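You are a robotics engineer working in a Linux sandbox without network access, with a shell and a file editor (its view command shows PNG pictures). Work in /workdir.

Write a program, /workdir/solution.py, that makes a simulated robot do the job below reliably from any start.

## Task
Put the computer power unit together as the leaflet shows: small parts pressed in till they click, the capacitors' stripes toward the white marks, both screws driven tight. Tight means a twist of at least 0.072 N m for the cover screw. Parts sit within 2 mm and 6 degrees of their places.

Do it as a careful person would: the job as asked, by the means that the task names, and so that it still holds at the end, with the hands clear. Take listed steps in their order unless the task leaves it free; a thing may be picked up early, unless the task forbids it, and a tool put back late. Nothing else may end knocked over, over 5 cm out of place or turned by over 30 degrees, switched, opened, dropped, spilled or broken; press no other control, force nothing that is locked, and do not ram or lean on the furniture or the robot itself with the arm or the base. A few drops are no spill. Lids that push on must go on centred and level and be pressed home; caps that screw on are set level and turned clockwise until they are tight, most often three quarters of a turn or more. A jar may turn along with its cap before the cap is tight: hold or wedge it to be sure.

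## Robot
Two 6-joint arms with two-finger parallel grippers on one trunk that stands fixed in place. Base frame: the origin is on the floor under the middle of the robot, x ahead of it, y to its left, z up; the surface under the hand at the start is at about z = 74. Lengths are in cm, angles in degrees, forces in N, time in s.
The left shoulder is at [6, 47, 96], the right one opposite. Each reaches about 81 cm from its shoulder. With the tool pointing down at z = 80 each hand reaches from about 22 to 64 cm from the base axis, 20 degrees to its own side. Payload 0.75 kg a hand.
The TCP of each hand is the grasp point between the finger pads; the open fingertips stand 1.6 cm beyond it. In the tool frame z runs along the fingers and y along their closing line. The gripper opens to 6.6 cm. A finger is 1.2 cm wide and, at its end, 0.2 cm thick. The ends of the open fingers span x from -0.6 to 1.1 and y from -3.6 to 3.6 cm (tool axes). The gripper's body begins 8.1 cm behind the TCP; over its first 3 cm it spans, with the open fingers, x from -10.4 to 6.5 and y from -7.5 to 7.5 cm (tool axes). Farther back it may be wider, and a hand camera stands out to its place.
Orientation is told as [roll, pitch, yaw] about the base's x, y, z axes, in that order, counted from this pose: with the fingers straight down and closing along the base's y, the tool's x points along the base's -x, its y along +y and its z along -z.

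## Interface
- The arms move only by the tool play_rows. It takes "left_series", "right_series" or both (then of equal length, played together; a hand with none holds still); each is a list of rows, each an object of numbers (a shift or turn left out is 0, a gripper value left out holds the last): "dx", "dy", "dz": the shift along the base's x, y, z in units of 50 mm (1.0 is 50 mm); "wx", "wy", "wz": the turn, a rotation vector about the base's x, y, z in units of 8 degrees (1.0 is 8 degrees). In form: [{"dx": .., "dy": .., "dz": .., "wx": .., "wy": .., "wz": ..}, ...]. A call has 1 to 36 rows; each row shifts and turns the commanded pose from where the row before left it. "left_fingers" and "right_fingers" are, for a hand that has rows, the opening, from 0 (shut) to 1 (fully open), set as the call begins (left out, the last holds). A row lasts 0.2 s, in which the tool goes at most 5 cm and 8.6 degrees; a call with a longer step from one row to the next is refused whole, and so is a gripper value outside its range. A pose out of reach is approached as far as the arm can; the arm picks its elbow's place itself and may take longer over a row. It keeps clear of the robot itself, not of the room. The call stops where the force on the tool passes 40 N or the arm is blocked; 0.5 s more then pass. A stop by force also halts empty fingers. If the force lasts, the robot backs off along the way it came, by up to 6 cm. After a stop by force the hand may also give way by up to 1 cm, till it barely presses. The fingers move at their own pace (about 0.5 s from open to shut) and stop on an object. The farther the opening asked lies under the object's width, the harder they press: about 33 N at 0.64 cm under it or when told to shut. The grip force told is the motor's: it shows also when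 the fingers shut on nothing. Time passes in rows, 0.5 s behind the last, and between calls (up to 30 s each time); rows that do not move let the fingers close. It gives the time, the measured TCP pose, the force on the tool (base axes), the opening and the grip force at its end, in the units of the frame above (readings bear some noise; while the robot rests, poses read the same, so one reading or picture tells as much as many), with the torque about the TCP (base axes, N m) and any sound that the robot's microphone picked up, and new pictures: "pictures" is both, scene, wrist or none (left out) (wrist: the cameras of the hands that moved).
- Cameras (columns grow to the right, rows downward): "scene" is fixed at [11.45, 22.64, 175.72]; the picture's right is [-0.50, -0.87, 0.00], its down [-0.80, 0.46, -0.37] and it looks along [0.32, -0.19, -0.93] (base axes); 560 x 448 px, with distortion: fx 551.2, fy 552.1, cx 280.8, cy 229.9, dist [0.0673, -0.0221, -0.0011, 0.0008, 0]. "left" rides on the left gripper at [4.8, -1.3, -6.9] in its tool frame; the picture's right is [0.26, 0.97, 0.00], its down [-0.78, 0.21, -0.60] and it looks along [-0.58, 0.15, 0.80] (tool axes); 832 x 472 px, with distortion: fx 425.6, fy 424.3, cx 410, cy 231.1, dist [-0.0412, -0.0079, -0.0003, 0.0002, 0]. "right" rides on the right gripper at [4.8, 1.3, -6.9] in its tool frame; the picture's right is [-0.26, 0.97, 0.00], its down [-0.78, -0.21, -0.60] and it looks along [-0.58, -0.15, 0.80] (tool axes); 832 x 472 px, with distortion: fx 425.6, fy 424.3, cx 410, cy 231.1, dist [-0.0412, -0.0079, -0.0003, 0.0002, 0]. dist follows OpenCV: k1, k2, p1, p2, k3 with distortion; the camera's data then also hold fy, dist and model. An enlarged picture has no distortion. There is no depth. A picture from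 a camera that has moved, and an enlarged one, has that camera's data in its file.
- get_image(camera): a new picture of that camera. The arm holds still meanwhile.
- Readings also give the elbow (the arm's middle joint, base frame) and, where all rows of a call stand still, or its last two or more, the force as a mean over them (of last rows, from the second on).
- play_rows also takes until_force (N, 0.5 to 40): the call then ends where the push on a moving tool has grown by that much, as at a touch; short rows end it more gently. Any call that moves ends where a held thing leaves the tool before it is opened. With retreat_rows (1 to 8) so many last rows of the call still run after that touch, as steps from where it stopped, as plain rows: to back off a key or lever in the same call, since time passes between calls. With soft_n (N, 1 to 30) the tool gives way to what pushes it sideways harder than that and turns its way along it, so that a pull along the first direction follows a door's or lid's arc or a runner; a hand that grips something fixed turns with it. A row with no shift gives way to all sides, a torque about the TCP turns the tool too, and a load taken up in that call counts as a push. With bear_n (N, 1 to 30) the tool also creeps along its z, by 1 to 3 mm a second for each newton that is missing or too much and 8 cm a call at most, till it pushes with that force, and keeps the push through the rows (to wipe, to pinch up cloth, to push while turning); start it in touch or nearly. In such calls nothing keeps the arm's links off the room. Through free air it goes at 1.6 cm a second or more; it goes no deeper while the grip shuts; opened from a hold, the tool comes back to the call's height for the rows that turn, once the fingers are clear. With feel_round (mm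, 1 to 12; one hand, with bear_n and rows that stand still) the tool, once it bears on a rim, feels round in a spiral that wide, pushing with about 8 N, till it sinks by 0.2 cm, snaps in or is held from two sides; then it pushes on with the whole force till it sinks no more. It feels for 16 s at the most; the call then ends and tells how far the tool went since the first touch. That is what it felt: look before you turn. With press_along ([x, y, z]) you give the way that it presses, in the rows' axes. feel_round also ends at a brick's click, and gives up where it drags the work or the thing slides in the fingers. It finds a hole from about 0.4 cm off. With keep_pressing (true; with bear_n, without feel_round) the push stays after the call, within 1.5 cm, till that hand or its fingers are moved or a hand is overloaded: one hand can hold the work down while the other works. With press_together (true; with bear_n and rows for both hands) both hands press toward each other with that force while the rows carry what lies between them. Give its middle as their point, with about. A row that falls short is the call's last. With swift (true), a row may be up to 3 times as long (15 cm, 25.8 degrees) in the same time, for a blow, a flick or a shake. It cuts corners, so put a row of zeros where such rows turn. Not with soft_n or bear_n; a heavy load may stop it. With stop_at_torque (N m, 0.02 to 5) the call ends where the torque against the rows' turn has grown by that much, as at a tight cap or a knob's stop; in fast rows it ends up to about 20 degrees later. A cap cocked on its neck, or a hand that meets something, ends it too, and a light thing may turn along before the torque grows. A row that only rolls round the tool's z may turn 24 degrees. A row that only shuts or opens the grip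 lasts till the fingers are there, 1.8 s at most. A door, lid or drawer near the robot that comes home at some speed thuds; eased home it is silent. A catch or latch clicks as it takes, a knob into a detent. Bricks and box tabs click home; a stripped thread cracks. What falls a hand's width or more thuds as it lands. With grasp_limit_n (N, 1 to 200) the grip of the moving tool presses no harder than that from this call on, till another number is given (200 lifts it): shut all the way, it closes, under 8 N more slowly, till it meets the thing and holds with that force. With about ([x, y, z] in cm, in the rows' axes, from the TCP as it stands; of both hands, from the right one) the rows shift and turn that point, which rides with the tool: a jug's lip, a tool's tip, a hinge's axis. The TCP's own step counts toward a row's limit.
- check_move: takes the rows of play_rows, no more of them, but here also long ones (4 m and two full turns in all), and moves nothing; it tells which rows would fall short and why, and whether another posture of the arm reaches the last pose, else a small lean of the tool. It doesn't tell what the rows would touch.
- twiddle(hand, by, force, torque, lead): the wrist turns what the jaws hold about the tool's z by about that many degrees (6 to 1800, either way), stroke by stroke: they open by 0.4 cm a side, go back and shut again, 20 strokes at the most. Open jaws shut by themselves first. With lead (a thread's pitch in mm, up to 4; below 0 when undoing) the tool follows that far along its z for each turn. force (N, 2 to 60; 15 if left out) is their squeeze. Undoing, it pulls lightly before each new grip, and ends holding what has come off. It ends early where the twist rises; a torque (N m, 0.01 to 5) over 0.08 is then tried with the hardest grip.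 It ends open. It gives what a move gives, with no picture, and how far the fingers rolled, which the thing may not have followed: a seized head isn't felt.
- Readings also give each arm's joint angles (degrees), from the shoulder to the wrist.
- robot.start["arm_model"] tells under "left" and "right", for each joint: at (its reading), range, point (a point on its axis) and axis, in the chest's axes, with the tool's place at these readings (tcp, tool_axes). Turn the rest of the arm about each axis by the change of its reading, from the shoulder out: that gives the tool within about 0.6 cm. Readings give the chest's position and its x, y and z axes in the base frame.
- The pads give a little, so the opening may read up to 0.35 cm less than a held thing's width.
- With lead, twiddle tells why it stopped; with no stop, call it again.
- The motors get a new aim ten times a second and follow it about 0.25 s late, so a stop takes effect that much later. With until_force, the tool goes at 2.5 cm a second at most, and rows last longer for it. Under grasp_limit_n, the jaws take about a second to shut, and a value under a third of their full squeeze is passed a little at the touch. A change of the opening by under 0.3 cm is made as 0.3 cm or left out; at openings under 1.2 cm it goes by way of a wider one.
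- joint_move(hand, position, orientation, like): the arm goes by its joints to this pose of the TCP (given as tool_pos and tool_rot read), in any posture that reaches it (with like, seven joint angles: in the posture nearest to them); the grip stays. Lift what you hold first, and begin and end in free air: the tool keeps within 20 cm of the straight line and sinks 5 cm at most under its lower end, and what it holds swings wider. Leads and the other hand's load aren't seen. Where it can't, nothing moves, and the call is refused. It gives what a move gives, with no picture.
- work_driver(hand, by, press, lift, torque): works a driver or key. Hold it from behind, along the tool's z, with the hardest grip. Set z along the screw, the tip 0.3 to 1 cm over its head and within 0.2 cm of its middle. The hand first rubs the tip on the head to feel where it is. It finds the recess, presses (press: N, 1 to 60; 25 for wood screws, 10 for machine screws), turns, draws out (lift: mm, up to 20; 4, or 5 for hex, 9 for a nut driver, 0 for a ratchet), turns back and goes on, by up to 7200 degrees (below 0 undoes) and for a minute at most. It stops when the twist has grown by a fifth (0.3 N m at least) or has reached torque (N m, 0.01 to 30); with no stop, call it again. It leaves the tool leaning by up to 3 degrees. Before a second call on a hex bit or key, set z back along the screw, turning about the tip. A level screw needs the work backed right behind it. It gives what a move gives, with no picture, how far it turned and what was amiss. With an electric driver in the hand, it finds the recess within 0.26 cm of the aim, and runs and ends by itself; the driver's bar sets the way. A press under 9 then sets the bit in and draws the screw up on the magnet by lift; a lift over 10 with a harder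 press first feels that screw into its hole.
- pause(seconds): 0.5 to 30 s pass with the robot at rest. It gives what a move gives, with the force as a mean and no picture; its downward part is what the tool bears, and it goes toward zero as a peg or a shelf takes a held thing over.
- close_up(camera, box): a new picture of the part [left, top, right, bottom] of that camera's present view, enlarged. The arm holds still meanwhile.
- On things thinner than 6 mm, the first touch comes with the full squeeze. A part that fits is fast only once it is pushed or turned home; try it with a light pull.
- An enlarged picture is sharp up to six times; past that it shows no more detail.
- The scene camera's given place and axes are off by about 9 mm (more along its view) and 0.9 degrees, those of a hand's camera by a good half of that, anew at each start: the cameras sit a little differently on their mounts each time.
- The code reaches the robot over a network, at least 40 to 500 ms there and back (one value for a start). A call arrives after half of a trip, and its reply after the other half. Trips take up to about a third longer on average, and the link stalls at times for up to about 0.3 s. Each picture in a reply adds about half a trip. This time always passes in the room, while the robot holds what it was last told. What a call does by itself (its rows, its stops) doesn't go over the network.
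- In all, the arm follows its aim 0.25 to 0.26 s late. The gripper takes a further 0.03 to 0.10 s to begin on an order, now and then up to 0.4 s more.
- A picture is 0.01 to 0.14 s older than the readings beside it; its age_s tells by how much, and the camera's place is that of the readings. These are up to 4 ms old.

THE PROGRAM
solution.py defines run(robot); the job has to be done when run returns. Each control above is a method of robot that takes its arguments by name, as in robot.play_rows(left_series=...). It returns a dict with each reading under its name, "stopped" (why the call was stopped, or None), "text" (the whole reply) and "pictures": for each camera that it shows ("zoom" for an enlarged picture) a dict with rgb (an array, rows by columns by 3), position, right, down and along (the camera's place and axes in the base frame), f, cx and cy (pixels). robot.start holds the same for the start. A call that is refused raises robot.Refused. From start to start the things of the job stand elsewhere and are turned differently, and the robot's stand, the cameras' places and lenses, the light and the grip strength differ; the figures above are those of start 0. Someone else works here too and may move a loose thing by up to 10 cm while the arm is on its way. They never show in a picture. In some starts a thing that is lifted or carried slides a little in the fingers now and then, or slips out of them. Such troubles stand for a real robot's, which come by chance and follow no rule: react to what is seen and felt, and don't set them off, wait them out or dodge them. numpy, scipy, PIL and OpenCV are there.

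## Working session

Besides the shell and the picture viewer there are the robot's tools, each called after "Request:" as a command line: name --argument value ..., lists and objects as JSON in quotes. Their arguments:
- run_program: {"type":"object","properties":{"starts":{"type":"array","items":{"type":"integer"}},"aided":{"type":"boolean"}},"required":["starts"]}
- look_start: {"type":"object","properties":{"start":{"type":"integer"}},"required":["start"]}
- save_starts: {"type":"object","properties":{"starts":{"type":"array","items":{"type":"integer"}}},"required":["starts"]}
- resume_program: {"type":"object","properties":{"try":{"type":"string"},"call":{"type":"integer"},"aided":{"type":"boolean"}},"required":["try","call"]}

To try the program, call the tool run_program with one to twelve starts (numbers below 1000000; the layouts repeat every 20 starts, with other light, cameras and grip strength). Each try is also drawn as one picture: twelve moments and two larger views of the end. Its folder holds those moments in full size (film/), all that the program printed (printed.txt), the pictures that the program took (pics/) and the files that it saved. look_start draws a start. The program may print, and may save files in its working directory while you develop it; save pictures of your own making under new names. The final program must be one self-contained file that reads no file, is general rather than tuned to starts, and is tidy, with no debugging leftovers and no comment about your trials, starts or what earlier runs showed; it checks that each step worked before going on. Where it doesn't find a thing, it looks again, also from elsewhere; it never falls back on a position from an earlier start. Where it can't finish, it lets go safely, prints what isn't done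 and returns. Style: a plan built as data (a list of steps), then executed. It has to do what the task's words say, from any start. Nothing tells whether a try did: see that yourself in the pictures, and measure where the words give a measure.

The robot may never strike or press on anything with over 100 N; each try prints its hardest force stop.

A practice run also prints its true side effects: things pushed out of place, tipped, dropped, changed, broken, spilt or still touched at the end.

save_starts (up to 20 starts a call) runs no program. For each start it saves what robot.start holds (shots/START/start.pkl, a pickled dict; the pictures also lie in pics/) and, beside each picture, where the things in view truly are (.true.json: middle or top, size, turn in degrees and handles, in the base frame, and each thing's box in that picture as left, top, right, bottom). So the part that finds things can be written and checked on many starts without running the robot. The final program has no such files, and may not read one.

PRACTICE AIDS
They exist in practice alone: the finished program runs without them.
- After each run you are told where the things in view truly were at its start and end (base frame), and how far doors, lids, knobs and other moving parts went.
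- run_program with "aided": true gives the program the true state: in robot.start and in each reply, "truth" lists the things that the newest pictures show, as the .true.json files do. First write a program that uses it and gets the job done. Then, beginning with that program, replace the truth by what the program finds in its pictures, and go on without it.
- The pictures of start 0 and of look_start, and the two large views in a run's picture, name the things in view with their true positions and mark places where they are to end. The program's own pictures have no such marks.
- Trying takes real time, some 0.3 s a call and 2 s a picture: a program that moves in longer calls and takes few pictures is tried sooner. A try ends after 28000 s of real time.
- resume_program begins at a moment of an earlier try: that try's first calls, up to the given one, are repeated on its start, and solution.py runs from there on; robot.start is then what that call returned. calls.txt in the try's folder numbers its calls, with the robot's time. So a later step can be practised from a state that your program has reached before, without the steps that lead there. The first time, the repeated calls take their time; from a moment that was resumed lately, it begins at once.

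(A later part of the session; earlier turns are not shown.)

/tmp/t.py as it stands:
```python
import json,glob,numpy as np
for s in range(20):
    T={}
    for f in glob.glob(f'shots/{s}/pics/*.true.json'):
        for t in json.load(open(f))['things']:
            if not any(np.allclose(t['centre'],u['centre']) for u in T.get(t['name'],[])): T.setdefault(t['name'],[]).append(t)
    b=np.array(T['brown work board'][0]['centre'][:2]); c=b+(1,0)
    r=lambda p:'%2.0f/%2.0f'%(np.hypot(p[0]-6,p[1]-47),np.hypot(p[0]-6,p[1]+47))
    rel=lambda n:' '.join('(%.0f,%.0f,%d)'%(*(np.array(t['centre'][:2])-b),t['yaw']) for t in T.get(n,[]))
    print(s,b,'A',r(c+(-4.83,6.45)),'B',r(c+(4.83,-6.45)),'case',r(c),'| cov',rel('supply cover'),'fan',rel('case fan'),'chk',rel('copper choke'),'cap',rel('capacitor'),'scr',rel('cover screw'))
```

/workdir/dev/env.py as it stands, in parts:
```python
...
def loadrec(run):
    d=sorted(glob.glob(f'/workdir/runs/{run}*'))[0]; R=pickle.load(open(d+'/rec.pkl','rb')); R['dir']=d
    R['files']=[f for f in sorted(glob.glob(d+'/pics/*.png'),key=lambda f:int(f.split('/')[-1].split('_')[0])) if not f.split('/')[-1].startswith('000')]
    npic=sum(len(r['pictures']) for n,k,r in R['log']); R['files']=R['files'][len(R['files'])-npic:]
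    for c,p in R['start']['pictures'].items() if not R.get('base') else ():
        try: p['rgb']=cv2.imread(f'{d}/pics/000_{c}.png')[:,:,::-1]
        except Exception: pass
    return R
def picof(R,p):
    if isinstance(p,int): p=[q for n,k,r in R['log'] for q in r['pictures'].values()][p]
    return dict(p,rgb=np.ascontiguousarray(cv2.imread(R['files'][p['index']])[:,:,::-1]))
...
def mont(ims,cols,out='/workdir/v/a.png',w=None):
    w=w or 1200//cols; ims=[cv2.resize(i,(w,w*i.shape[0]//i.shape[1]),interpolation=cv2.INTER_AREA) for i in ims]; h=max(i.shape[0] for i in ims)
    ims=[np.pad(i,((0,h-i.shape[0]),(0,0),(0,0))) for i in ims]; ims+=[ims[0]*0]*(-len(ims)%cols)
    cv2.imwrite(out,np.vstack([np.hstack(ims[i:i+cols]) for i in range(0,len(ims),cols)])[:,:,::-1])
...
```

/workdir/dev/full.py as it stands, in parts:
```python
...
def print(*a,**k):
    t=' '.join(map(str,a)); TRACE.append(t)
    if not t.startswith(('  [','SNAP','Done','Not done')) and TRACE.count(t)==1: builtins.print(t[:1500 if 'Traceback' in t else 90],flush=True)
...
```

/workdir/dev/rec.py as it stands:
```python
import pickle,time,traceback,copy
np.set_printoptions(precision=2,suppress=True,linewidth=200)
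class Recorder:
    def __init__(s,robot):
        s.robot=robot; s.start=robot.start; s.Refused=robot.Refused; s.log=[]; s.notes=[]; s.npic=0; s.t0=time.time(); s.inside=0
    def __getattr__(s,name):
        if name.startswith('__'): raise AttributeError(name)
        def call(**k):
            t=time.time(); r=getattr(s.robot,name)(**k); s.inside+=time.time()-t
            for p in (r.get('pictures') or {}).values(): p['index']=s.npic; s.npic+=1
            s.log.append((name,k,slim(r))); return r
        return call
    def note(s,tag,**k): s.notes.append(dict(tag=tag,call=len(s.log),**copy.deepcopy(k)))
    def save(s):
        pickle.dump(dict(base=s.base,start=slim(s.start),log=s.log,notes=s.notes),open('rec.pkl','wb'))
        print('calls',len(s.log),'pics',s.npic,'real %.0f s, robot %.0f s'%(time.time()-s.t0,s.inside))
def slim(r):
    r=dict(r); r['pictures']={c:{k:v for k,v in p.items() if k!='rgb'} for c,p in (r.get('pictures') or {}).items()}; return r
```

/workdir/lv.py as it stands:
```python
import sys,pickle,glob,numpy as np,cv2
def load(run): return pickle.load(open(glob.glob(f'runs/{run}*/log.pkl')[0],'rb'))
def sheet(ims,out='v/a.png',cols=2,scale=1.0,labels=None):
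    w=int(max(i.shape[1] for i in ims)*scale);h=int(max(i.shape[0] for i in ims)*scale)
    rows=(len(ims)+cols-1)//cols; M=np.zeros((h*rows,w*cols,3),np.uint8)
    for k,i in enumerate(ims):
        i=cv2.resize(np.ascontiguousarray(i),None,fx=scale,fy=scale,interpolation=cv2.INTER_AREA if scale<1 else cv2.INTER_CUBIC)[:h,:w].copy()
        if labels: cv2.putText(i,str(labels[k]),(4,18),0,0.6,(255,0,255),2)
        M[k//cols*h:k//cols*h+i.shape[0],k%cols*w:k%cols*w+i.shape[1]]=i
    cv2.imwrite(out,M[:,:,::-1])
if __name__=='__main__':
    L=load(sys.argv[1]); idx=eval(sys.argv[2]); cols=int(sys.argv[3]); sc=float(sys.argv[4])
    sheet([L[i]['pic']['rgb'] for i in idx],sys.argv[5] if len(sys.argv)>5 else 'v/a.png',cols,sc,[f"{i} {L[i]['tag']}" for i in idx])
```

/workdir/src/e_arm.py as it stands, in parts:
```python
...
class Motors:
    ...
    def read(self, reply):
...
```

```bash
cd /workdir && for s in 0 1 2 4 5 9 14 15; do echo "=== $s"; cat runs/037_start$s/printed.txt | cut -c1-160 | head -40; done | head -220
```

```text
=== 0
Setback: there is no place to put the screw 1 down.
Setback: there is no place to put the screw 1 down.
Setback: there is no place to put the screw 1 down.
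Setback: there is no place to put the screw 1 down.
Setback: there is no place to put the screw 1 down.
Setback: there is no place to put the screw 1 down.
Setback: there is no place to put the screw 1 down.
Setback: there is no place to put the screw 1 down.
Setback: there is no place to put the screw 1 down.
Setback: there is no place to put the screw 1 down.
Setback: there is no place to put the screw 1 down.
Setback: there is no place to put the screw 1 down.
Setback: there is no place to put the screw 1 down.
Setback: there is no place to put the screw 1 down.
Setback: there is no place to put the screw 1 down.
Could not have the first screw within reach: there is no place to put the screw 1 down.
Not done: have the first screw within reach; have the second screw within reach; set the supply board on its p
Setback: there is no place to put the screw 1 down.
Setback: there is no place to put the screw 1 down.
Setback: there is no place to put the screw 1 down.
Setback: there is no place to put the screw 1 down.
Setback: there is no place to put the screw 1 down.
Setback: there is no place to put the screw 1 down.
Setback: there is no place to put the screw 1 down.
Setback: there is no place to put the screw 1 down.
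Setback: there is no place to put the screw 1 down.
Setback: there is no place to put the screw 1 down.
Setback: there is no place to put the screw 1 down.
Setback: there is no place to put the screw 1 down.
Setback: there is no place to put the screw 1 down.
Setback: there is no place to put the screw 1 down.
Setback: there is no place to put the screw 1 down.
The hands are not clear: there is no place to put the screw 1 down.
The hands are not clear: the right hand finds no clear way.
calls 108 pics 35 real 501 s, robot 199 s
=== 1
Setback: the screw 1 is not to be found.
Setback: the screw 1 is not to be found.
Setback: the screw 1 is not to be found.
Setback: the screw 1 is not to be found.
Setback: the screw 1 is not to be found.
Setback: the screw 1 is not to be found.
Setback: the screw 1 is not to be found.
Setback: the screw 1 is not to be found.
Setback: the screw 1 is not to be found.
Setback: the screw 1 is not to be found.
Setback: the screw 1 is not to be found.
Setback: the screw 1 is not to be found.
Setback: the screw 1 is not to be found.
Setback: the screw 1 is not to be found.
Setback: the screw 1 is not to be found.
Setback: the screw 1 is not to be found.
Could not have the first screw within reach: the screw 1 is not to be found.
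Not done: have the first screw within reach; have the second screw within reach; set the supply board on its p
calls 1753 pics 538 real 2869 s, robot 1855 s
=== 2
Setback: the fuse does not go in.
Setback: there is no place to put the fuse down.
Setback: there is no place to put the fuse down.
Setback: there is no place to put the fuse down.
Setback: there is no place to put the fuse down.
Setback: there is no place to put the fuse down.
Setback: there is no place to put the fuse down.
Setback: there is no place to put the fuse down.
Setback: there is no place to put the fuse down.
Setback: there is no place to put the fuse down.
Setback: there is no place to put the fuse down.
Setback: there is no place to put the fuse down.
Setback: there is no place to put the fuse down.
Setback: there is no place to put the fuse down.
Setback: there is no place to put the fuse down.
Setback: there is no place to put the fuse down.
Could not press in the fuse: there is no place to put the fuse down.
Not done: press in the fuse; press in the choke; press in the control card; press in the first capacitor; pres
Setback: there is no place to put the fuse down.
Setback: there is no place to put the fuse down.
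Setback: there is no place to put the fuse down.
Setback: there is no place to put the fuse down.
Setback: there is no place to put the fuse down.
Setback: there is no place to put the fuse down.
Setback: there is no place to put the fuse down.
Setback: there is no place to put the fuse down.
Setback: there is no place to put the fuse down.
Setback: there is no place to put the fuse down.
Setback: there is no place to put the fuse down.
Setback: there is no place to put the fuse down.
Setback: there is no place to put the fuse down.
Setback: there is no place to put the fuse down.
Setback: there is no place to put the fuse down.
The hands are not clear: there is no place to put the fuse down.
calls 271 pics 70 real 905 s, robot 597 s
=== 4
Setback: no hand can take the screw 2.
Setback: no hand can take the screw 2.
Setback: no hand can take the screw 2.
Setback: no hand can take the screw 2.
Setback: no hand can take the screw 2.
Setback: no hand can take the screw 2.
Setback: no hand can take the screw 2.
Setback: no hand can take the screw 2.
Setback: no hand can take the screw 2.
Setback: no hand can take the screw 2.
Setback: no hand can take the screw 2.
Setback: no hand can take the screw 2.
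Setback: no hand can take the screw 2.
Setback: no hand can take the screw 2.
Setback: no hand can take the screw 2.
Setback: no hand can take the screw 2.
Could not have the second screw within reach: no hand can take the screw 2.
Not done: have the second screw within reach; set the supply board on its pegs; press in the fuse; press in th
calls 108 pics 45 real 304 s, robot 129 s
=== 5
Setback: the fingers did not close on the screw 2.
Setback: the fingers did not close on the screw 2.
Setback: the fingers did not close on the screw 2.
Setback: no hand can take the screw 2.
Setback: no hand can take the screw 2.
Setback: no hand can take the screw 2.
Setback: no hand can take the screw 2.
Setback: no hand can take the screw 2.
Setback: no hand can take the screw 2.
Setback: no hand can take the screw 2.
Setback: no hand can take the screw 2.
Setback: the screw 2 is not where it was.
Setback: the cover is not where it was.
Setback: the screw 2 has slid in the fingers.
Setback: there is no place to put the screw 2 down.
Setback: there is no place to put the screw 2 down.
Setback: there is no place to put the screw 2 down.
Setback: there is no place to put the screw 2 down.
Setback: there is no place to put the screw 2 down.
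Setback: there is no place to put the screw 2 down.
Setback: there is no place to put the screw 2 down.
Setback: there is no place to put the screw 2 down.
Setback: there is no place to put the screw 2 down.
Setback: there is no place to put the screw 2 down.
Setback: there is no place to put the screw 2 down.
Setback: there is no place to put the screw 2 down.
Setback: there is no place to put the screw 2 down.
Setback: there is no place to put the screw 2 down.
Could not set the second screw in its hole: there is no place to put the screw 2 down.
Not done: set the second screw in its hole; run the second screw down; drive the first screw tight; drive the 
Setback: there is no place to put the screw 2 down.
Setback: there is no place to put the screw 2 down.
Setback: there is no place to put the screw 2 down.
Setback: there is no place to put the screw 2 down.
Setback: there is no place to put the screw 2 down.
Setback: there is no place to put the screw 2 down.
Setback: there is no place to put the screw 2 down.
Setback: there is no place to put the screw 2 down.
Setback: there is no place to put the screw 2 down.
Setback: there is no place to put the screw 2 down.
=== 9
Setback: the choke is not where it was.
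Setback: the fingers did not close on the screw 2.
Setback: the fingers did not close on the screw 2.
Setback: the screw 2 is not where it was.
Setback: the fingers did not close on the screw 2.
Setback: the screw 2 is not where it was.
Setback: the fingers did not close on the screw 2.
Setback: the fingers did not close on the screw 2.
Setback: the screw 2 is not where it was.
Setback: there is no place to put the screw 2 down.
Setback: there is no place to put the screw 2 down.
Setback: there is no place to put the screw 2 down.
Setback: there is no place to put the screw 2 down.
Setback: there is no place to put the screw 2 down.
Setback: there is no place to put the screw 2 down.
Setback: there is no place to put the screw 2 down.
Could not set the second screw in its hole: there is no place to put the screw 2 down.
Not done: set the second screw in its hole; run the second screw down; drive the first screw tight; drive the 
Setback: there is no place to put the screw 2 down.
Setback: there is no place to put the screw 2 down.
Setback: there is no place to put the screw 2 down.
Setback: there is no place to put the screw 2 down.
Setback: there is no place to put the screw 2 down.
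Setback: there is no place to put the screw 2 down.
Setback: there is no place to put the screw 2 down.
Setback: there is no place to put the screw 2 down.
Setback: there is no place to put the screw 2 down.
Setback: there is no place to put the screw 2 down.
Setback: there is no place to put the screw 2 down.
Setback: there is no place to put the screw 2 down.
Setback: there is no place to put the screw 2 down.
Setback: there is no place to put the screw 2 down.
Setback: there is no place to put the screw 2 down.
The hands are not clear: there is no place to put the screw 2 down.
The hands are not clear: the left hand was stopped on its way.
calls 1306 pics 328 real 3005 s, robot 2433 s
=== 14
Setback: the screw 2 is not to be found.
Setback: the screw 2 is not to be found.
Setback: the screw 2 is not to be found.
Setback: the screw 2 is not to be found.
Setback: the screw 2 is not to be found.
Setback: the screw 2 is not to be found.
Setback: the screw 2 is not to be found.
Setback: the screw 2 is not to be found.
Setback: there is no place to put the screw 2 down.
Setback: there is no place to put the screw 2 down.
Setback: there is no place to put the screw 2 down.
Setback: there is no place to put the screw 2 down.
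Setback: there is no place to put the screw 2 down.
Setback: there is no place to put the screw 2 down.
Setback: there is no place to put the screw 2 down.
Could not have the second screw within reach: there is no place to put the screw 2 down.
Not done: have the second screw within reach; set the supply board on its pegs; press in the fuse; press in th
Setback: there is no place to put the screw 2 down.
Setback: there is no place to put the screw 2 down.
Setback: there is no place to put the screw 2 down.
Setback: there is no place to put the screw 2 down.
Setback: there is no place to put the screw 2 down.
Setback: there is no place to put the screw 2 down.
Setback: there is no place to put the screw 2 down.
Setback: there is no place to put the screw 2 down.
Setback: there is no place to put the screw 2 down.
Setback: there is no place to put the screw 2 down.
Setback: there is no place to put the screw 2 down.
Setback: there is no place to put the screw 2 down.
```

```bash
cd /workdir && grep -n "SNAP s12" runs/037_start5/trace.txt; awk '/SNAP s12/{f=1} f' runs/037_start5/trace.txt | cut -c1-170 | head -60
```

```text
644:SNAP s12 call 1230
SNAP s12 call 1230
Done: run the first screw down.
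  [1232 t2062] travel right (-6.61 -11.89 19.22|125 -106 27) q [ 52  45  46 -20 107 -48] cpu 0.1
  [1233 t2062] look rw reg 0.77/734 pic 306
  [1235 t2062] PLAN screw 2 right lean 22>22 w0.9 final False to (6.67 -27.05 0.21|77 7 8) cpu 16
  [1237 t2087] travel right (-4.56 -11.32 5.73|-80 -139 -15) q [36 43 76 24 64 85] cpu 0.1
  [1239 t2087] look rwz reg 0.80/605 screw 2 0.79/74 (-5.14 -11.99 0.13|27 -97 -121) pic 308
  [1240 t2091] trim left [ 0.09 -0.03 -0.21 -0.06 -0.01 -0.13]
  [1241 t2091] look rz reg 0.85/227 screw 2 0.77/44 (-5.14 -11.98 0.14|27 -97 -121) pic 309
  [1246 t2098] trim left [ 0.06  0.    0.18 -0.35 -0.4   0.7 ]
  [1247 t2100] trim left [ 0.06  0.02  0.02 -0.57  0.01 -0.68]
  [1250 t2104] look rz reg 0.18/12 screw 2 0.87/86 (-5.21 -12.10 2.70|27 -94 -121) pic 310
  [1250 t2104] picked screw 2 opening 0.80
  [1251 t2112] travel right (6.85 -27.87 4.08|125 -107 23) q [ 30  53  60 -22  79 -61] cpu 0.1
  [1253 t2112] look rwz reg 0.87/56 screw 2 0.78/114 (5.74 -26.92 2.60|77 7 8) pic 312
  [1255 t2116] trim left [ 0.01  0.11  0.15  0.06 -0.33 -0.02]
  [1260 t2123] look rwz reg 0.87/129 screw 2 0.83/66 (6.05 -27.03 0.18|75 8 10) pic 314
  [1262 t2126] travel right (5.03 -28.38 19.36|125 -105 26) q [ 31  39  56 -24  96 -67] cpu 0.1
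  [1263 t2126] look rw reg 0.85/267 pic 315
  [1265 t2126] PLAN screw 2 right lean 45>31 w0.9 final True to (-3.85 6.36 8.12|-0 -1 150) cpu 0
  [1267 t2135] travel right (7.57 -29.00 5.64|-89 -110 -36) q [ 6 51 69 46 76 65] cpu 0.1
  [1269 t2135] look rwz reg 0.84/90 screw 2 0.76/63 (6.05 -26.99 0.14|74 8 9) pic 317
  [1270 t2138] trim left [ 0.12 -0.01  0.02  0.01 -0.7  -0.2 ]
  [1271 t2138] look rz reg 0.00/0 screw 2 0.78/35 (6.04 -27.00 0.15|74 8 9) pic 318
  [1275 t2144] trim left [ 0.   -0.06  0.01 -0.52 -0.82  0.21]
  [1277 t2147] trim left [ 0.01 -0.03 -0.12 -0.49 -0.61  0.34]
  [1280 t2152] look rz reg 0.00/0 screw 2 0.85/73 (5.88 -26.98 2.78|75 8 9) pic 319
  [1280 t2152] picked screw 2 opening 0.80
  [1281 t2159] travel right (-4.08 5.23 13.26|-76 132 21) q [53 47 56  5 50 -8] cpu 0.2
  [1283 t2159] look rwz reg 0.76/1493 screw 2 0.84/60 (-4.93 5.74 10.87|1 1 150) pic 321
  [1284 t2162] trim left [-0.01 -0.13 -0.05  0.08  0.07 -0.36]
  [1285 t2162] look rz reg 0.79/555 screw 2 0.88/33 (-4.93 6.52 8.92|-1 0 151) pic 322
  [1290 t2169] trim left [-0.04 -0.02  0.18  0.38  0.37  0.31]
  [1293 t2173] trim left [ 0.02 -0.07  0.01  0.14  0.77 -0.35]
  [1294 t2173] look rz reg 0.78/586 screw 2 0.88/35 (-4.94 6.47 8.76|-2 0 151) pic 323
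  [1294 t2173] trim left [ 0.03 -0.03 -0.03  0.47  0.8  -0.48]
  [1295 t2176] lower left [-0.02  0.01 -0.5   0.47  0.66  0.03] F [-5.4 -8.   5.4]
  [1296 t2176] look rz reg 0.78/638 screw 2 0.87/33 (-4.90 6.38 8.47|-2 -1 150) pic 324
  [1300 t2182] trim left [-0.04 -0.01 -0.22 -0.2  -0.08 -0.46]
  [1301 t2182] look rz reg 0.78/558 screw 2 0.87/39 (-4.87 6.42 8.94|-0 1 151) pic 325
  [1305 t2188] trim left [-0.01  0.04 -0.1   0.25 -0.66  0.21]
  [1306 t2190] lower left [-0.28 -0.25 -0.74 -0.48  0.26 -0.54] F [ -6.3 -10.2   3.8]
  [1307 t2190] look rz reg 0.78/554 screw 2 0.89/37 (-4.64 6.68 8.69|-1 -1 151) pic 326
  [1308 t2192] trim left [-0.11 -0.03 -0.15 -0.34  0.08  0.07]
  [1309 t2192] look rz reg 0.78/539 screw 2 0.88/39 (-4.70 6.47 8.90|-0 0 150) pic 327
  [1311 t2195] trim left [ 0.    0.01 -0.14  0.23  0.25  0.01]
  [1312 t2197] lower left [-0.11 -0.19 -0.78  0.07  0.56 -0.27] F [-2.1 -4.4  3.6]
  [1313 t2197] look rz reg 0.78/543 screw 2 0.88/38 (-4.70 6.60 8.72|-1 -0 150) pic 328
  [1314 t2199] trim left [-0.1  -0.08 -0.   -0.26  0.19  0.05]
  [1315 t2199] look rz reg 0.78/567 screw 2 0.89/37 (-4.93 6.49 8.73|-0 0 150) pic 329
  [1319 t2205] trim left [-0.02 -0.02 -0.14  0.2   0.34 -0.24]
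  [1320 t2207] lower left [-0.05 -0.21 -0.79 -0.06  0.5  -0.33] F [ -9.9 -14.    4.3]
  [1321 t2207] look rz reg 0.79/556 screw 2 0.89/34 (-4.97 6.63 8.72|-1 -0 151) pic 330
Setback: the screw 2 has slid in the fingers.
Setback: there is no place to put the screw 2 down.
Setback: there is no place to put the screw 2 down.
Setback: there is no place to put the screw 2 down.
Setback: there is no place to put the screw 2 down.
Setback: there is no place to put the screw 2 down.
Setback: there is no place to put the screw 2 down.
```

```bash
cd /workdir && ls runs/037_start5/ | head -20; cat dev/off.py | head -60; python3 - <<'E'
import json,glob
for s in (0,1,2,4,5,9,14,15):
    f=sorted(glob.glob(f'shots/{s}/pics/*scene*.true.json'))[0]
    d=json.load(open(f))
    items=d if isinstance(d,list) else d.get('things',d)
    print(s,[ (t['name'],t.get('middle',t.get('top')),t.get('turn')) for t in items if 'screw' in t['name'] or 'board' in t['name']])
E
```

```text
calls.txt
film
film.png
pics
printed.txt
rec.pkl
solution.py
trace.txt
exec(open('/workdir/dev/env.py').read())
class Fake:
    def __init__(s,R): s.start=R['start']
def truth_of(R):
    T={}
    for r in [R['start']]+[l[2] for l in R['log']]:
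        for t in r.get('truth') or []:
            if not any(u['centre']==t['centre'] for u in T.get(t['name'],[])): T.setdefault(t['name'],[]).append(t)
    return T
def survey_views(R):
    """yields (scene, arm, tag, picture) in order, with readings set"""
    S=Scene(Fake(R)); notes={n['call']:n for n in R['notes']}
    for i,(name,k,r) in enumerate(R['log']):
        for a in S.arms.values():
            if name=='play_rows' and a.side+'_series' in k: a.read(r)
        if i+1 in notes:
            n=notes[i+1]; a=S.arms[n['side']]
            if n['tag']=='high': a.mount=n['mount']
            yield S,a,n['tag'],picof(R,r['pictures'][a.side])
def register(S,a,pic,R):
    own=View(pic,'base',a.reading@a.mount); p=R['start']['pictures']['scene']; sc=View(p,'base',camera_pose(p))
    v=View(pic,a.side,a.mount,finger_bodies(a.side,a.opening,True)); out=[]
    for stand in (inverse(locate_bench([own])),inverse(locate_bench([own,sc])),S.arms['left'].ends()[0]):
        a.stand=stand
        f=S.fit(a,[v]); f.search(a.side,a.belief().spread,(16,8,4)).refine(12,8,5,4); out.append((f.support()[0],stand,f))
        if out[-1][0]>0.68: break
    _,a.stand,f=max(out,key=lambda o:o[0]); return f
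KIND={'supply cover':'cover','case fan':'fan','capacitor':'capacitor','copper choke':'choke','cover screw':'screw'}
0 [('supply board', None, None), ('cover screw', None, None), ('cover screw', None, None), ('cross screwdriver', None, None), ('brown work board', None, None)]
1 [('supply board', None, None), ('cover screw', None, None), ('cover screw', None, None), ('cross screwdriver', None, None), ('brown work board', None, None)]
2 [('supply board', None, None), ('cover screw', None, None), ('cover screw', None, None), ('cross screwdriver', None, None), ('brown work board', None, None)]
4 [('supply board', None, None), ('cover screw', None, None), ('cover screw', None, None), ('cross screwdriver', None, None), ('brown work board', None, None)]
5 [('supply board', None, None), ('cover screw', None, None), ('cover screw', None, None), ('cross screwdriver', None, None), ('brown work board', None, None)]
9 [('supply board', None, None), ('cover screw', None, None), ('cover screw', None, None), ('cross screwdriver', None, None), ('brown work board', None, None)]
14 [('supply board', None, None), ('cover screw', None, None), ('cover screw', None, None), ('cross screwdriver', None, None), ('brown work board', None, None)]
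15 [('supply board', None, None), ('cover screw', None, None), ('cover screw', None, None), ('brown work board', None, None), ('cross screwdriver', None, None)]
```

```bash
cd /workdir && cat dev/env.py; sed -n '/SNAP s12/,$p' runs/037_start5/trace.txt | cut -c1-170 | sed -n '3,200p' | grep -v "no place" | head -5;  grep -n "did not close\|no hand can take\|not where" runs/037_start5/trace.txt | head -20; awk '/SNAP s10/{f=1} f' runs/037_start5/trace.txt | cut -c1-150 | head -12; sed -n 1,60p runs/037_start5/trace.txt | cut -c1-150
```

```text
import sys,glob,pickle,time
for _f in sorted(glob.glob('/workdir/src/*.py')): exec(compile(open(_f).read(),_f,'exec'))
exec(open('/workdir/dev/ortho.py').read())
sys.path.insert(0,'/workdir')
from lv import load,sheet
np.set_printoptions(precision=2,suppress=True,linewidth=200)
def campose(p,W): return pose(p['position']-np.array(W),Rotation.from_matrix(np.c_[p['right'],p['down'],p['along']]).as_matrix())
def readpose(r,h): return pose(r[h+'_tool_pos'],Rotation.from_euler('xyz',r[h+'_tool_rot'],degrees=True).as_matrix()@DOWN)
def loadrec(run):
    d=sorted(glob.glob(f'/workdir/runs/{run}*'))[0]; R=pickle.load(open(d+'/rec.pkl','rb')); R['dir']=d
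    R['files']=[f for f in sorted(glob.glob(d+'/pics/*.png'),key=lambda f:int(f.split('/')[-1].split('_')[0])) if not f.split('/')[-1].startswith('000')]
    npic=sum(len(r['pictures']) for n,k,r in R['log']); R['files']=R['files'][len(R['files'])-npic:]
    for c,p in R['start']['pictures'].items() if not R.get('base') else ():
        try: p['rgb']=cv2.imread(f'{d}/pics/000_{c}.png')[:,:,::-1]
        except Exception: pass
    return R
def picof(R,p):
    if isinstance(p,int): p=[q for n,k,r in R['log'] for q in r['pictures'].values()][p]
    return dict(p,rgb=np.ascontiguousarray(cv2.imread(R['files'][p['index']])[:,:,::-1]))
def refit(R,note,S=None):
    """Fit of a recorded look, at its recorded poses."""
    side=note['side']; views=[View(picof(R,i),side,note['mount'],finger_bodies(side,note['gape'],True)) for i in note['pics']]
    bodies=[Body(MESHES['bench'],'world')]+[Body(MESHES[kind_of(n)],n) for n in note['parents']]
    B=[Belief(side,'world',note['poses'][side],spread_of(.1,.1,.1,.5,.5,.5))]+[Belief(n,p,inverse(note['poses'][p])@note['poses'][n],spread_of(.1,.1,.1,2,2,2)) for n,p in note['parents'].items()]
    return Fit(views,bodies,note['poses'],B)
def looks(R): return [n for n in R['notes'] if n['tag']=='look']
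def mont(ims,cols,out='/workdir/v/a.png',w=None):
    w=w or 1200//cols; ims=[cv2.resize(i,(w,w*i.shape[0]//i.shape[1]),interpolation=cv2.INTER_AREA) for i in ims]; h=max(i.shape[0] for i in ims)
    ims=[np.pad(i,((0,h-i.shape[0]),(0,0),(0,0))) for i in ims]; ims+=[ims[0]*0]*(-len(ims)%cols)
    cv2.imwrite(out,np.vstack([np.hstack(ims[i:i+cols]) for i in range(0,len(ims),cols)])[:,:,::-1])
def shown(R,note,k=-1,dots=True):
    f=refit(R,note).draw()
    for d in f.drawings: d.match(f.poses,4*d.view.zoom); d.pull(f.poses,f.names,0.8)
    return overlay(f.drawings[k],f.poses) if dots else f.views[k].rgb
  [1232 t2062] travel right (-6.61 -11.89 19.22|125 -106 27) q [ 52  45  46 -20 107 -48] cpu 0.1
  [1233 t2062] look rw reg 0.77/734 pic 306
  [1235 t2062] PLAN screw 2 right lean 22>22 w0.9 final False to (6.67 -27.05 0.21|77 7 8) cpu 16
  [1237 t2087] travel right (-4.56 -11.32 5.73|-80 -139 -15) q [36 43 76 24 64 85] cpu 0.1
  [1239 t2087] look rwz reg 0.80/605 screw 2 0.79/74 (-5.14 -11.99 0.13|27 -97 -121) pic 308
37:Setback: the fingers did not close on the screw 2.
47:Setback: the fingers did not close on the screw 2.
57:Setback: the fingers did not close on the screw 2.
60:Setback: no hand can take the screw 2.
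63:Setback: no hand can take the screw 2.
66:Setback: no hand can take the screw 2.
69:Setback: no hand can take the screw 2.
72:Setback: no hand can take the screw 2.
75:Setback: no hand can take the screw 2.
78:Setback: no hand can take the screw 2.
81:Setback: no hand can take the screw 2.
90:Setback: the screw 2 is not where it was.
408:Setback: the cover is not where it was.
SNAP s10 call 866
Done: put on the cover.
  [869 t1379] travel right (-13.64 8.44 19.43|-86 -138 -36) q [ 59  41  54  14  63 120] cpu 0.1
  [870 t1379] look rw reg 0.81/809 pic 255
  [872 t1379] PLAN screw 1 right lean 45>32 w0.9 final True to (5.72 -6.43 8.07|0 -0 150) cpu 0
  [873 t1385] travel right (-12.69 9.36 5.57|-19 134 8) q [ 74  56  60 -52  51  88] cpu 0.1
  [875 t1385] look rwz reg 0.72/1208 screw 1 0.85/50 (-12.09 9.78 0.14|66 -48 -63) pic 257
  [876 t1388] trim left [ 0.05  0.13 -0.03  0.64 -0.03 -0.53]
  [877 t1388] look rz reg 0.66/439 screw 1 0.83/35 (-12.08 9.80 0.16|66 -48 -63) pic 258
  [878 t1389] trim left [ 0.01  0.01 -0.11 -0.76  0.1   0.42]
  [879 t1391] trim left [ 0.05 -0.06 -0.1  -0.44  0.27 -0.19]
  [882 t1396] look rz reg 0.74/445 screw 1 0.89/60 (-12.16 10.16 3.41|69 -49 -62) pic 259
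  [13 t17] spotted fan (3.63 33.21 -0.03|0 -0 -31)
  [14 t17] spotted capacitor 1 (-5.14 30.36 1.11|-68 -71 -67)
  [15 t17] spotted choke (-10.41 6.77 0.75|89 36 35)
  [19 t30] travel left (5.62 31.18 17.82|58 -149 32) q [ 6 31 74 26 80 45] cpu 0.1
  [20 t30] look lw reg 0.88/219 pic 11
  [22 t35] travel left (-8.90 30.17 17.47|32 -153 26) q [ 14  13 105  25  76  30] cpu 0.1
  [23 t35] look lw reg 0.83/500 pic 12
  [26 t42] travel left (8.39 8.89 17.77|85 -139 36) q [31 50 40 22 74 92] cpu 0.1
  [27 t42] look lw reg 0.81/580 pic 13
  [28 t42] spotted screw 1 (-11.03 9.84 0.23|66 -51 -62)
  [31 t48] travel left (-7.60 4.41 17.81|54 -147 11) q [43 43 52 22 88 84] cpu 0.1
  [32 t48] look lw reg 0.83/698 pic 15
  [33 t48] spotted capacitor 2 (-13.46 -0.22 1.10|-110 -37 -103)
  [36 t48] spotted screw 2 (-13.09 0.95 0.23|3 120 132)
  [48 t71] spotted cover (5.21 -23.15 0.01|-0 -0 12)
  [50 t78] travel right (-9.14 -8.05 18.72|-4 -155 -20) q [40 39 58 26 94 43] cpu 0.1
  [51 t78] look rw reg 0.83/764 pic 26
  [54 t84] travel right (7.81 -8.40 18.67|-110 -125 -39) q [ 34  46  46  16  68 114] cpu 0.1
  [55 t84] look rw reg 0.84/621 pic 27
  [58 t89] travel right (10.19 -34.07 18.20|-117 -98 -37) q [ 3 34 70 36 74 93] cpu 0.1
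  [59 t89] look rw reg 0.82/149 pic 28
  [61 t95] travel right (-6.65 -20.02 18.86|-1 -155 -1) q [ 32  35  64  12 104  34] cpu 0.1
  [62 t95] look rw reg 0.86/341 pic 29
SNAP s0 call 63
Done: look the bench over.
SNAP s1 call 63
Done: have the first screw within reach.
  [66 t110] travel left (-12.32 3.79 18.28|-22 -152 14) q [ 47  46  47  23 100  35] cpu 0.1
  [67 t110] look lw reg 0.80/679 pic 30
  [69 t110] FETCH screw 2 left (-13.33 2.46 1.84|72 150 -9) w0.9 span 1.4
  [71 t117] travel left (-13.44 2.40 5.42|71 150 -9) q [59 36 88 -5 41 13] cpu 0.1
  [73 t117] look lwz reg 0.81/945 screw 2 0.56/76 (-14.20 0.94 0.16|4 121 132) pic 32
  [75 t123] trim left [ 0.06 -0.13  0.1  -0.47  0.1  -0.13]
  [76 t123] look lz reg 0.85/206 screw 2 0.58/37 (-14.22 0.94 0.15|4 121 133) pic 33
  [83 t132] trim left [ 0.07 -0.    0.11  0.48  0.08 -0.14]
  [86 t137] trim left [-0.03  0.05 -0.05  0.48  0.25  0.21]
Setback: the fingers did not close on the screw 2.
  [91 t149] travel left (-14.58 3.12 18.32|59 -149 30) q [50 23 86 25 58 83] cpu 0.1
  [92 t149] look lw reg 0.81/593 pic 34
  [94 t149] FETCH screw 2 left (-13.29 2.46 1.80|87 150 -6) w0.9 span 1.3
  [95 t157] travel left (-13.04 2.50 5.61|86 151 -6) q [58 40 79 -1 53  0] cpu 0.1
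  [97 t157] look lwz reg 0.80/835 screw 2 0.55/67 (-14.19 0.93 0.16|6 121 133) pic 36
  [98 t160] trim left [ 0.09  0.04 -0.31 -0.02 -0.02  0.1 ]
  [99 t160] look lz reg 0.81/228 screw 2 0.56/35 (-14.22 0.90 0.16|6 121 132) pic 37
  [103 t166] trim left [ 0.05 -0.06  0.25 -0.51  0.07 -0.26]
  [104 t168] trim left [ 0.05  0.06 -0.09 -0.29  0.12  0.41]
Setback: the fingers did not close on the screw 2.
  [109 t179] travel left (-14.06 3.58 18.22|32 -154 25) q [48 29 76 26 72 65] cpu 0.1
  [110 t179] look lw reg 0.81/615 pic 38
  [112 t179] FETCH screw 2 right (-13.48 2.69 1.77|-161 81 0) w0.9 span 1.4
  [115 t196] travel right (-13.31 2.86 5.44|-160 81 -0) q [ 61  58  44  -1  80 -64] cpu 0.2
  [117 t196] look rwz reg 0.79/623 screw 2 0.57/39 (-14.17 0.84 0.09|7 121 132) pic 40
  [119 t201] trim left [0.04 0.11 0.23 0.22 0.06 0.57]
  [120 t201] look rz reg 0.85/182 screw 2 0.57/19 (-14.18 0.80 0.08|7 121 132) pic 41
  [120 t201] trim left [0.03 0.06 0.   0.45 0.01 0.88]
  [123 t206] trim left [-0.01 -0.02  0.12 -0.04 -0.1  -0.11]
Setback: the fingers did not close on the screw 2.
  [129 t216] travel right (-13.86 -0.47 18.90|170 -30 36) q [ 68  40  54 -26  87 -88] cpu 0.1
  [130 t216] look rw reg 0.85/393 pic 42
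Setback: no hand can take the screw 2.
```

```bash
cd /workdir && export OMP_NUM_THREADS=1 OPENBLAS_NUM_THREADS=1 && cat > /tmp/a.py <<'E'
exec(open('/workdir/dev/t.py').read())
R=loadrec('037_start5')
ims=[picof(R,i)['rgb'] for i in (15,17,18,32)]
R=loadrec('037_start9')
mont(ims,2)
E
rm -f v/a.png; python3 /tmp/a.py; grep -n "spotted\|FORGET" runs/037_start9/trace.txt | cut -c1-120 | head -40
```

```text
1:  [12 t16] spotted fan (4.06 34.33 -0.03|0 0 -68)
2:  [13 t16] spotted capacitor 1 (-2.71 23.27 1.11|65 -77 60)
3:  [14 t16] spotted capacitor 2 (-14.14 32.38 1.11|-83 -60 -83)
4:  [15 t16] spotted choke (-2.86 28.46 0.75|50 -99 -94)
13:  [42 t67] spotted cover (7.01 -25.84 0.01|-0 0 180)
14:  [43 t67] spotted screw 1 (-6.15 -28.17 0.23|22 102 123)
17:  [49 t78] spotted screw 2 (-13.23 -6.94 0.22|9 111 132)
115:  [230 t404] FORGET choke
119:  [234 t410] spotted choke (1.32 31.78 0.74|41 -104 -102)
548:  [1084 t1970] FORGET screw 2
570:  [1126 t2031] spotted screw 2 (-11.57 26.42 0.23|82 1 2)
584:  [1147 t2078] FORGET screw 2
604:  [1185 t2119] spotted screw 2 (-12.76 -2.97 0.22|9 -111 -134)
628:  [1233 t2253] FORGET screw 2
644:  [1266 t2292] spotted screw 2 (-11.37 24.95 0.23|7 -113 -134)
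```

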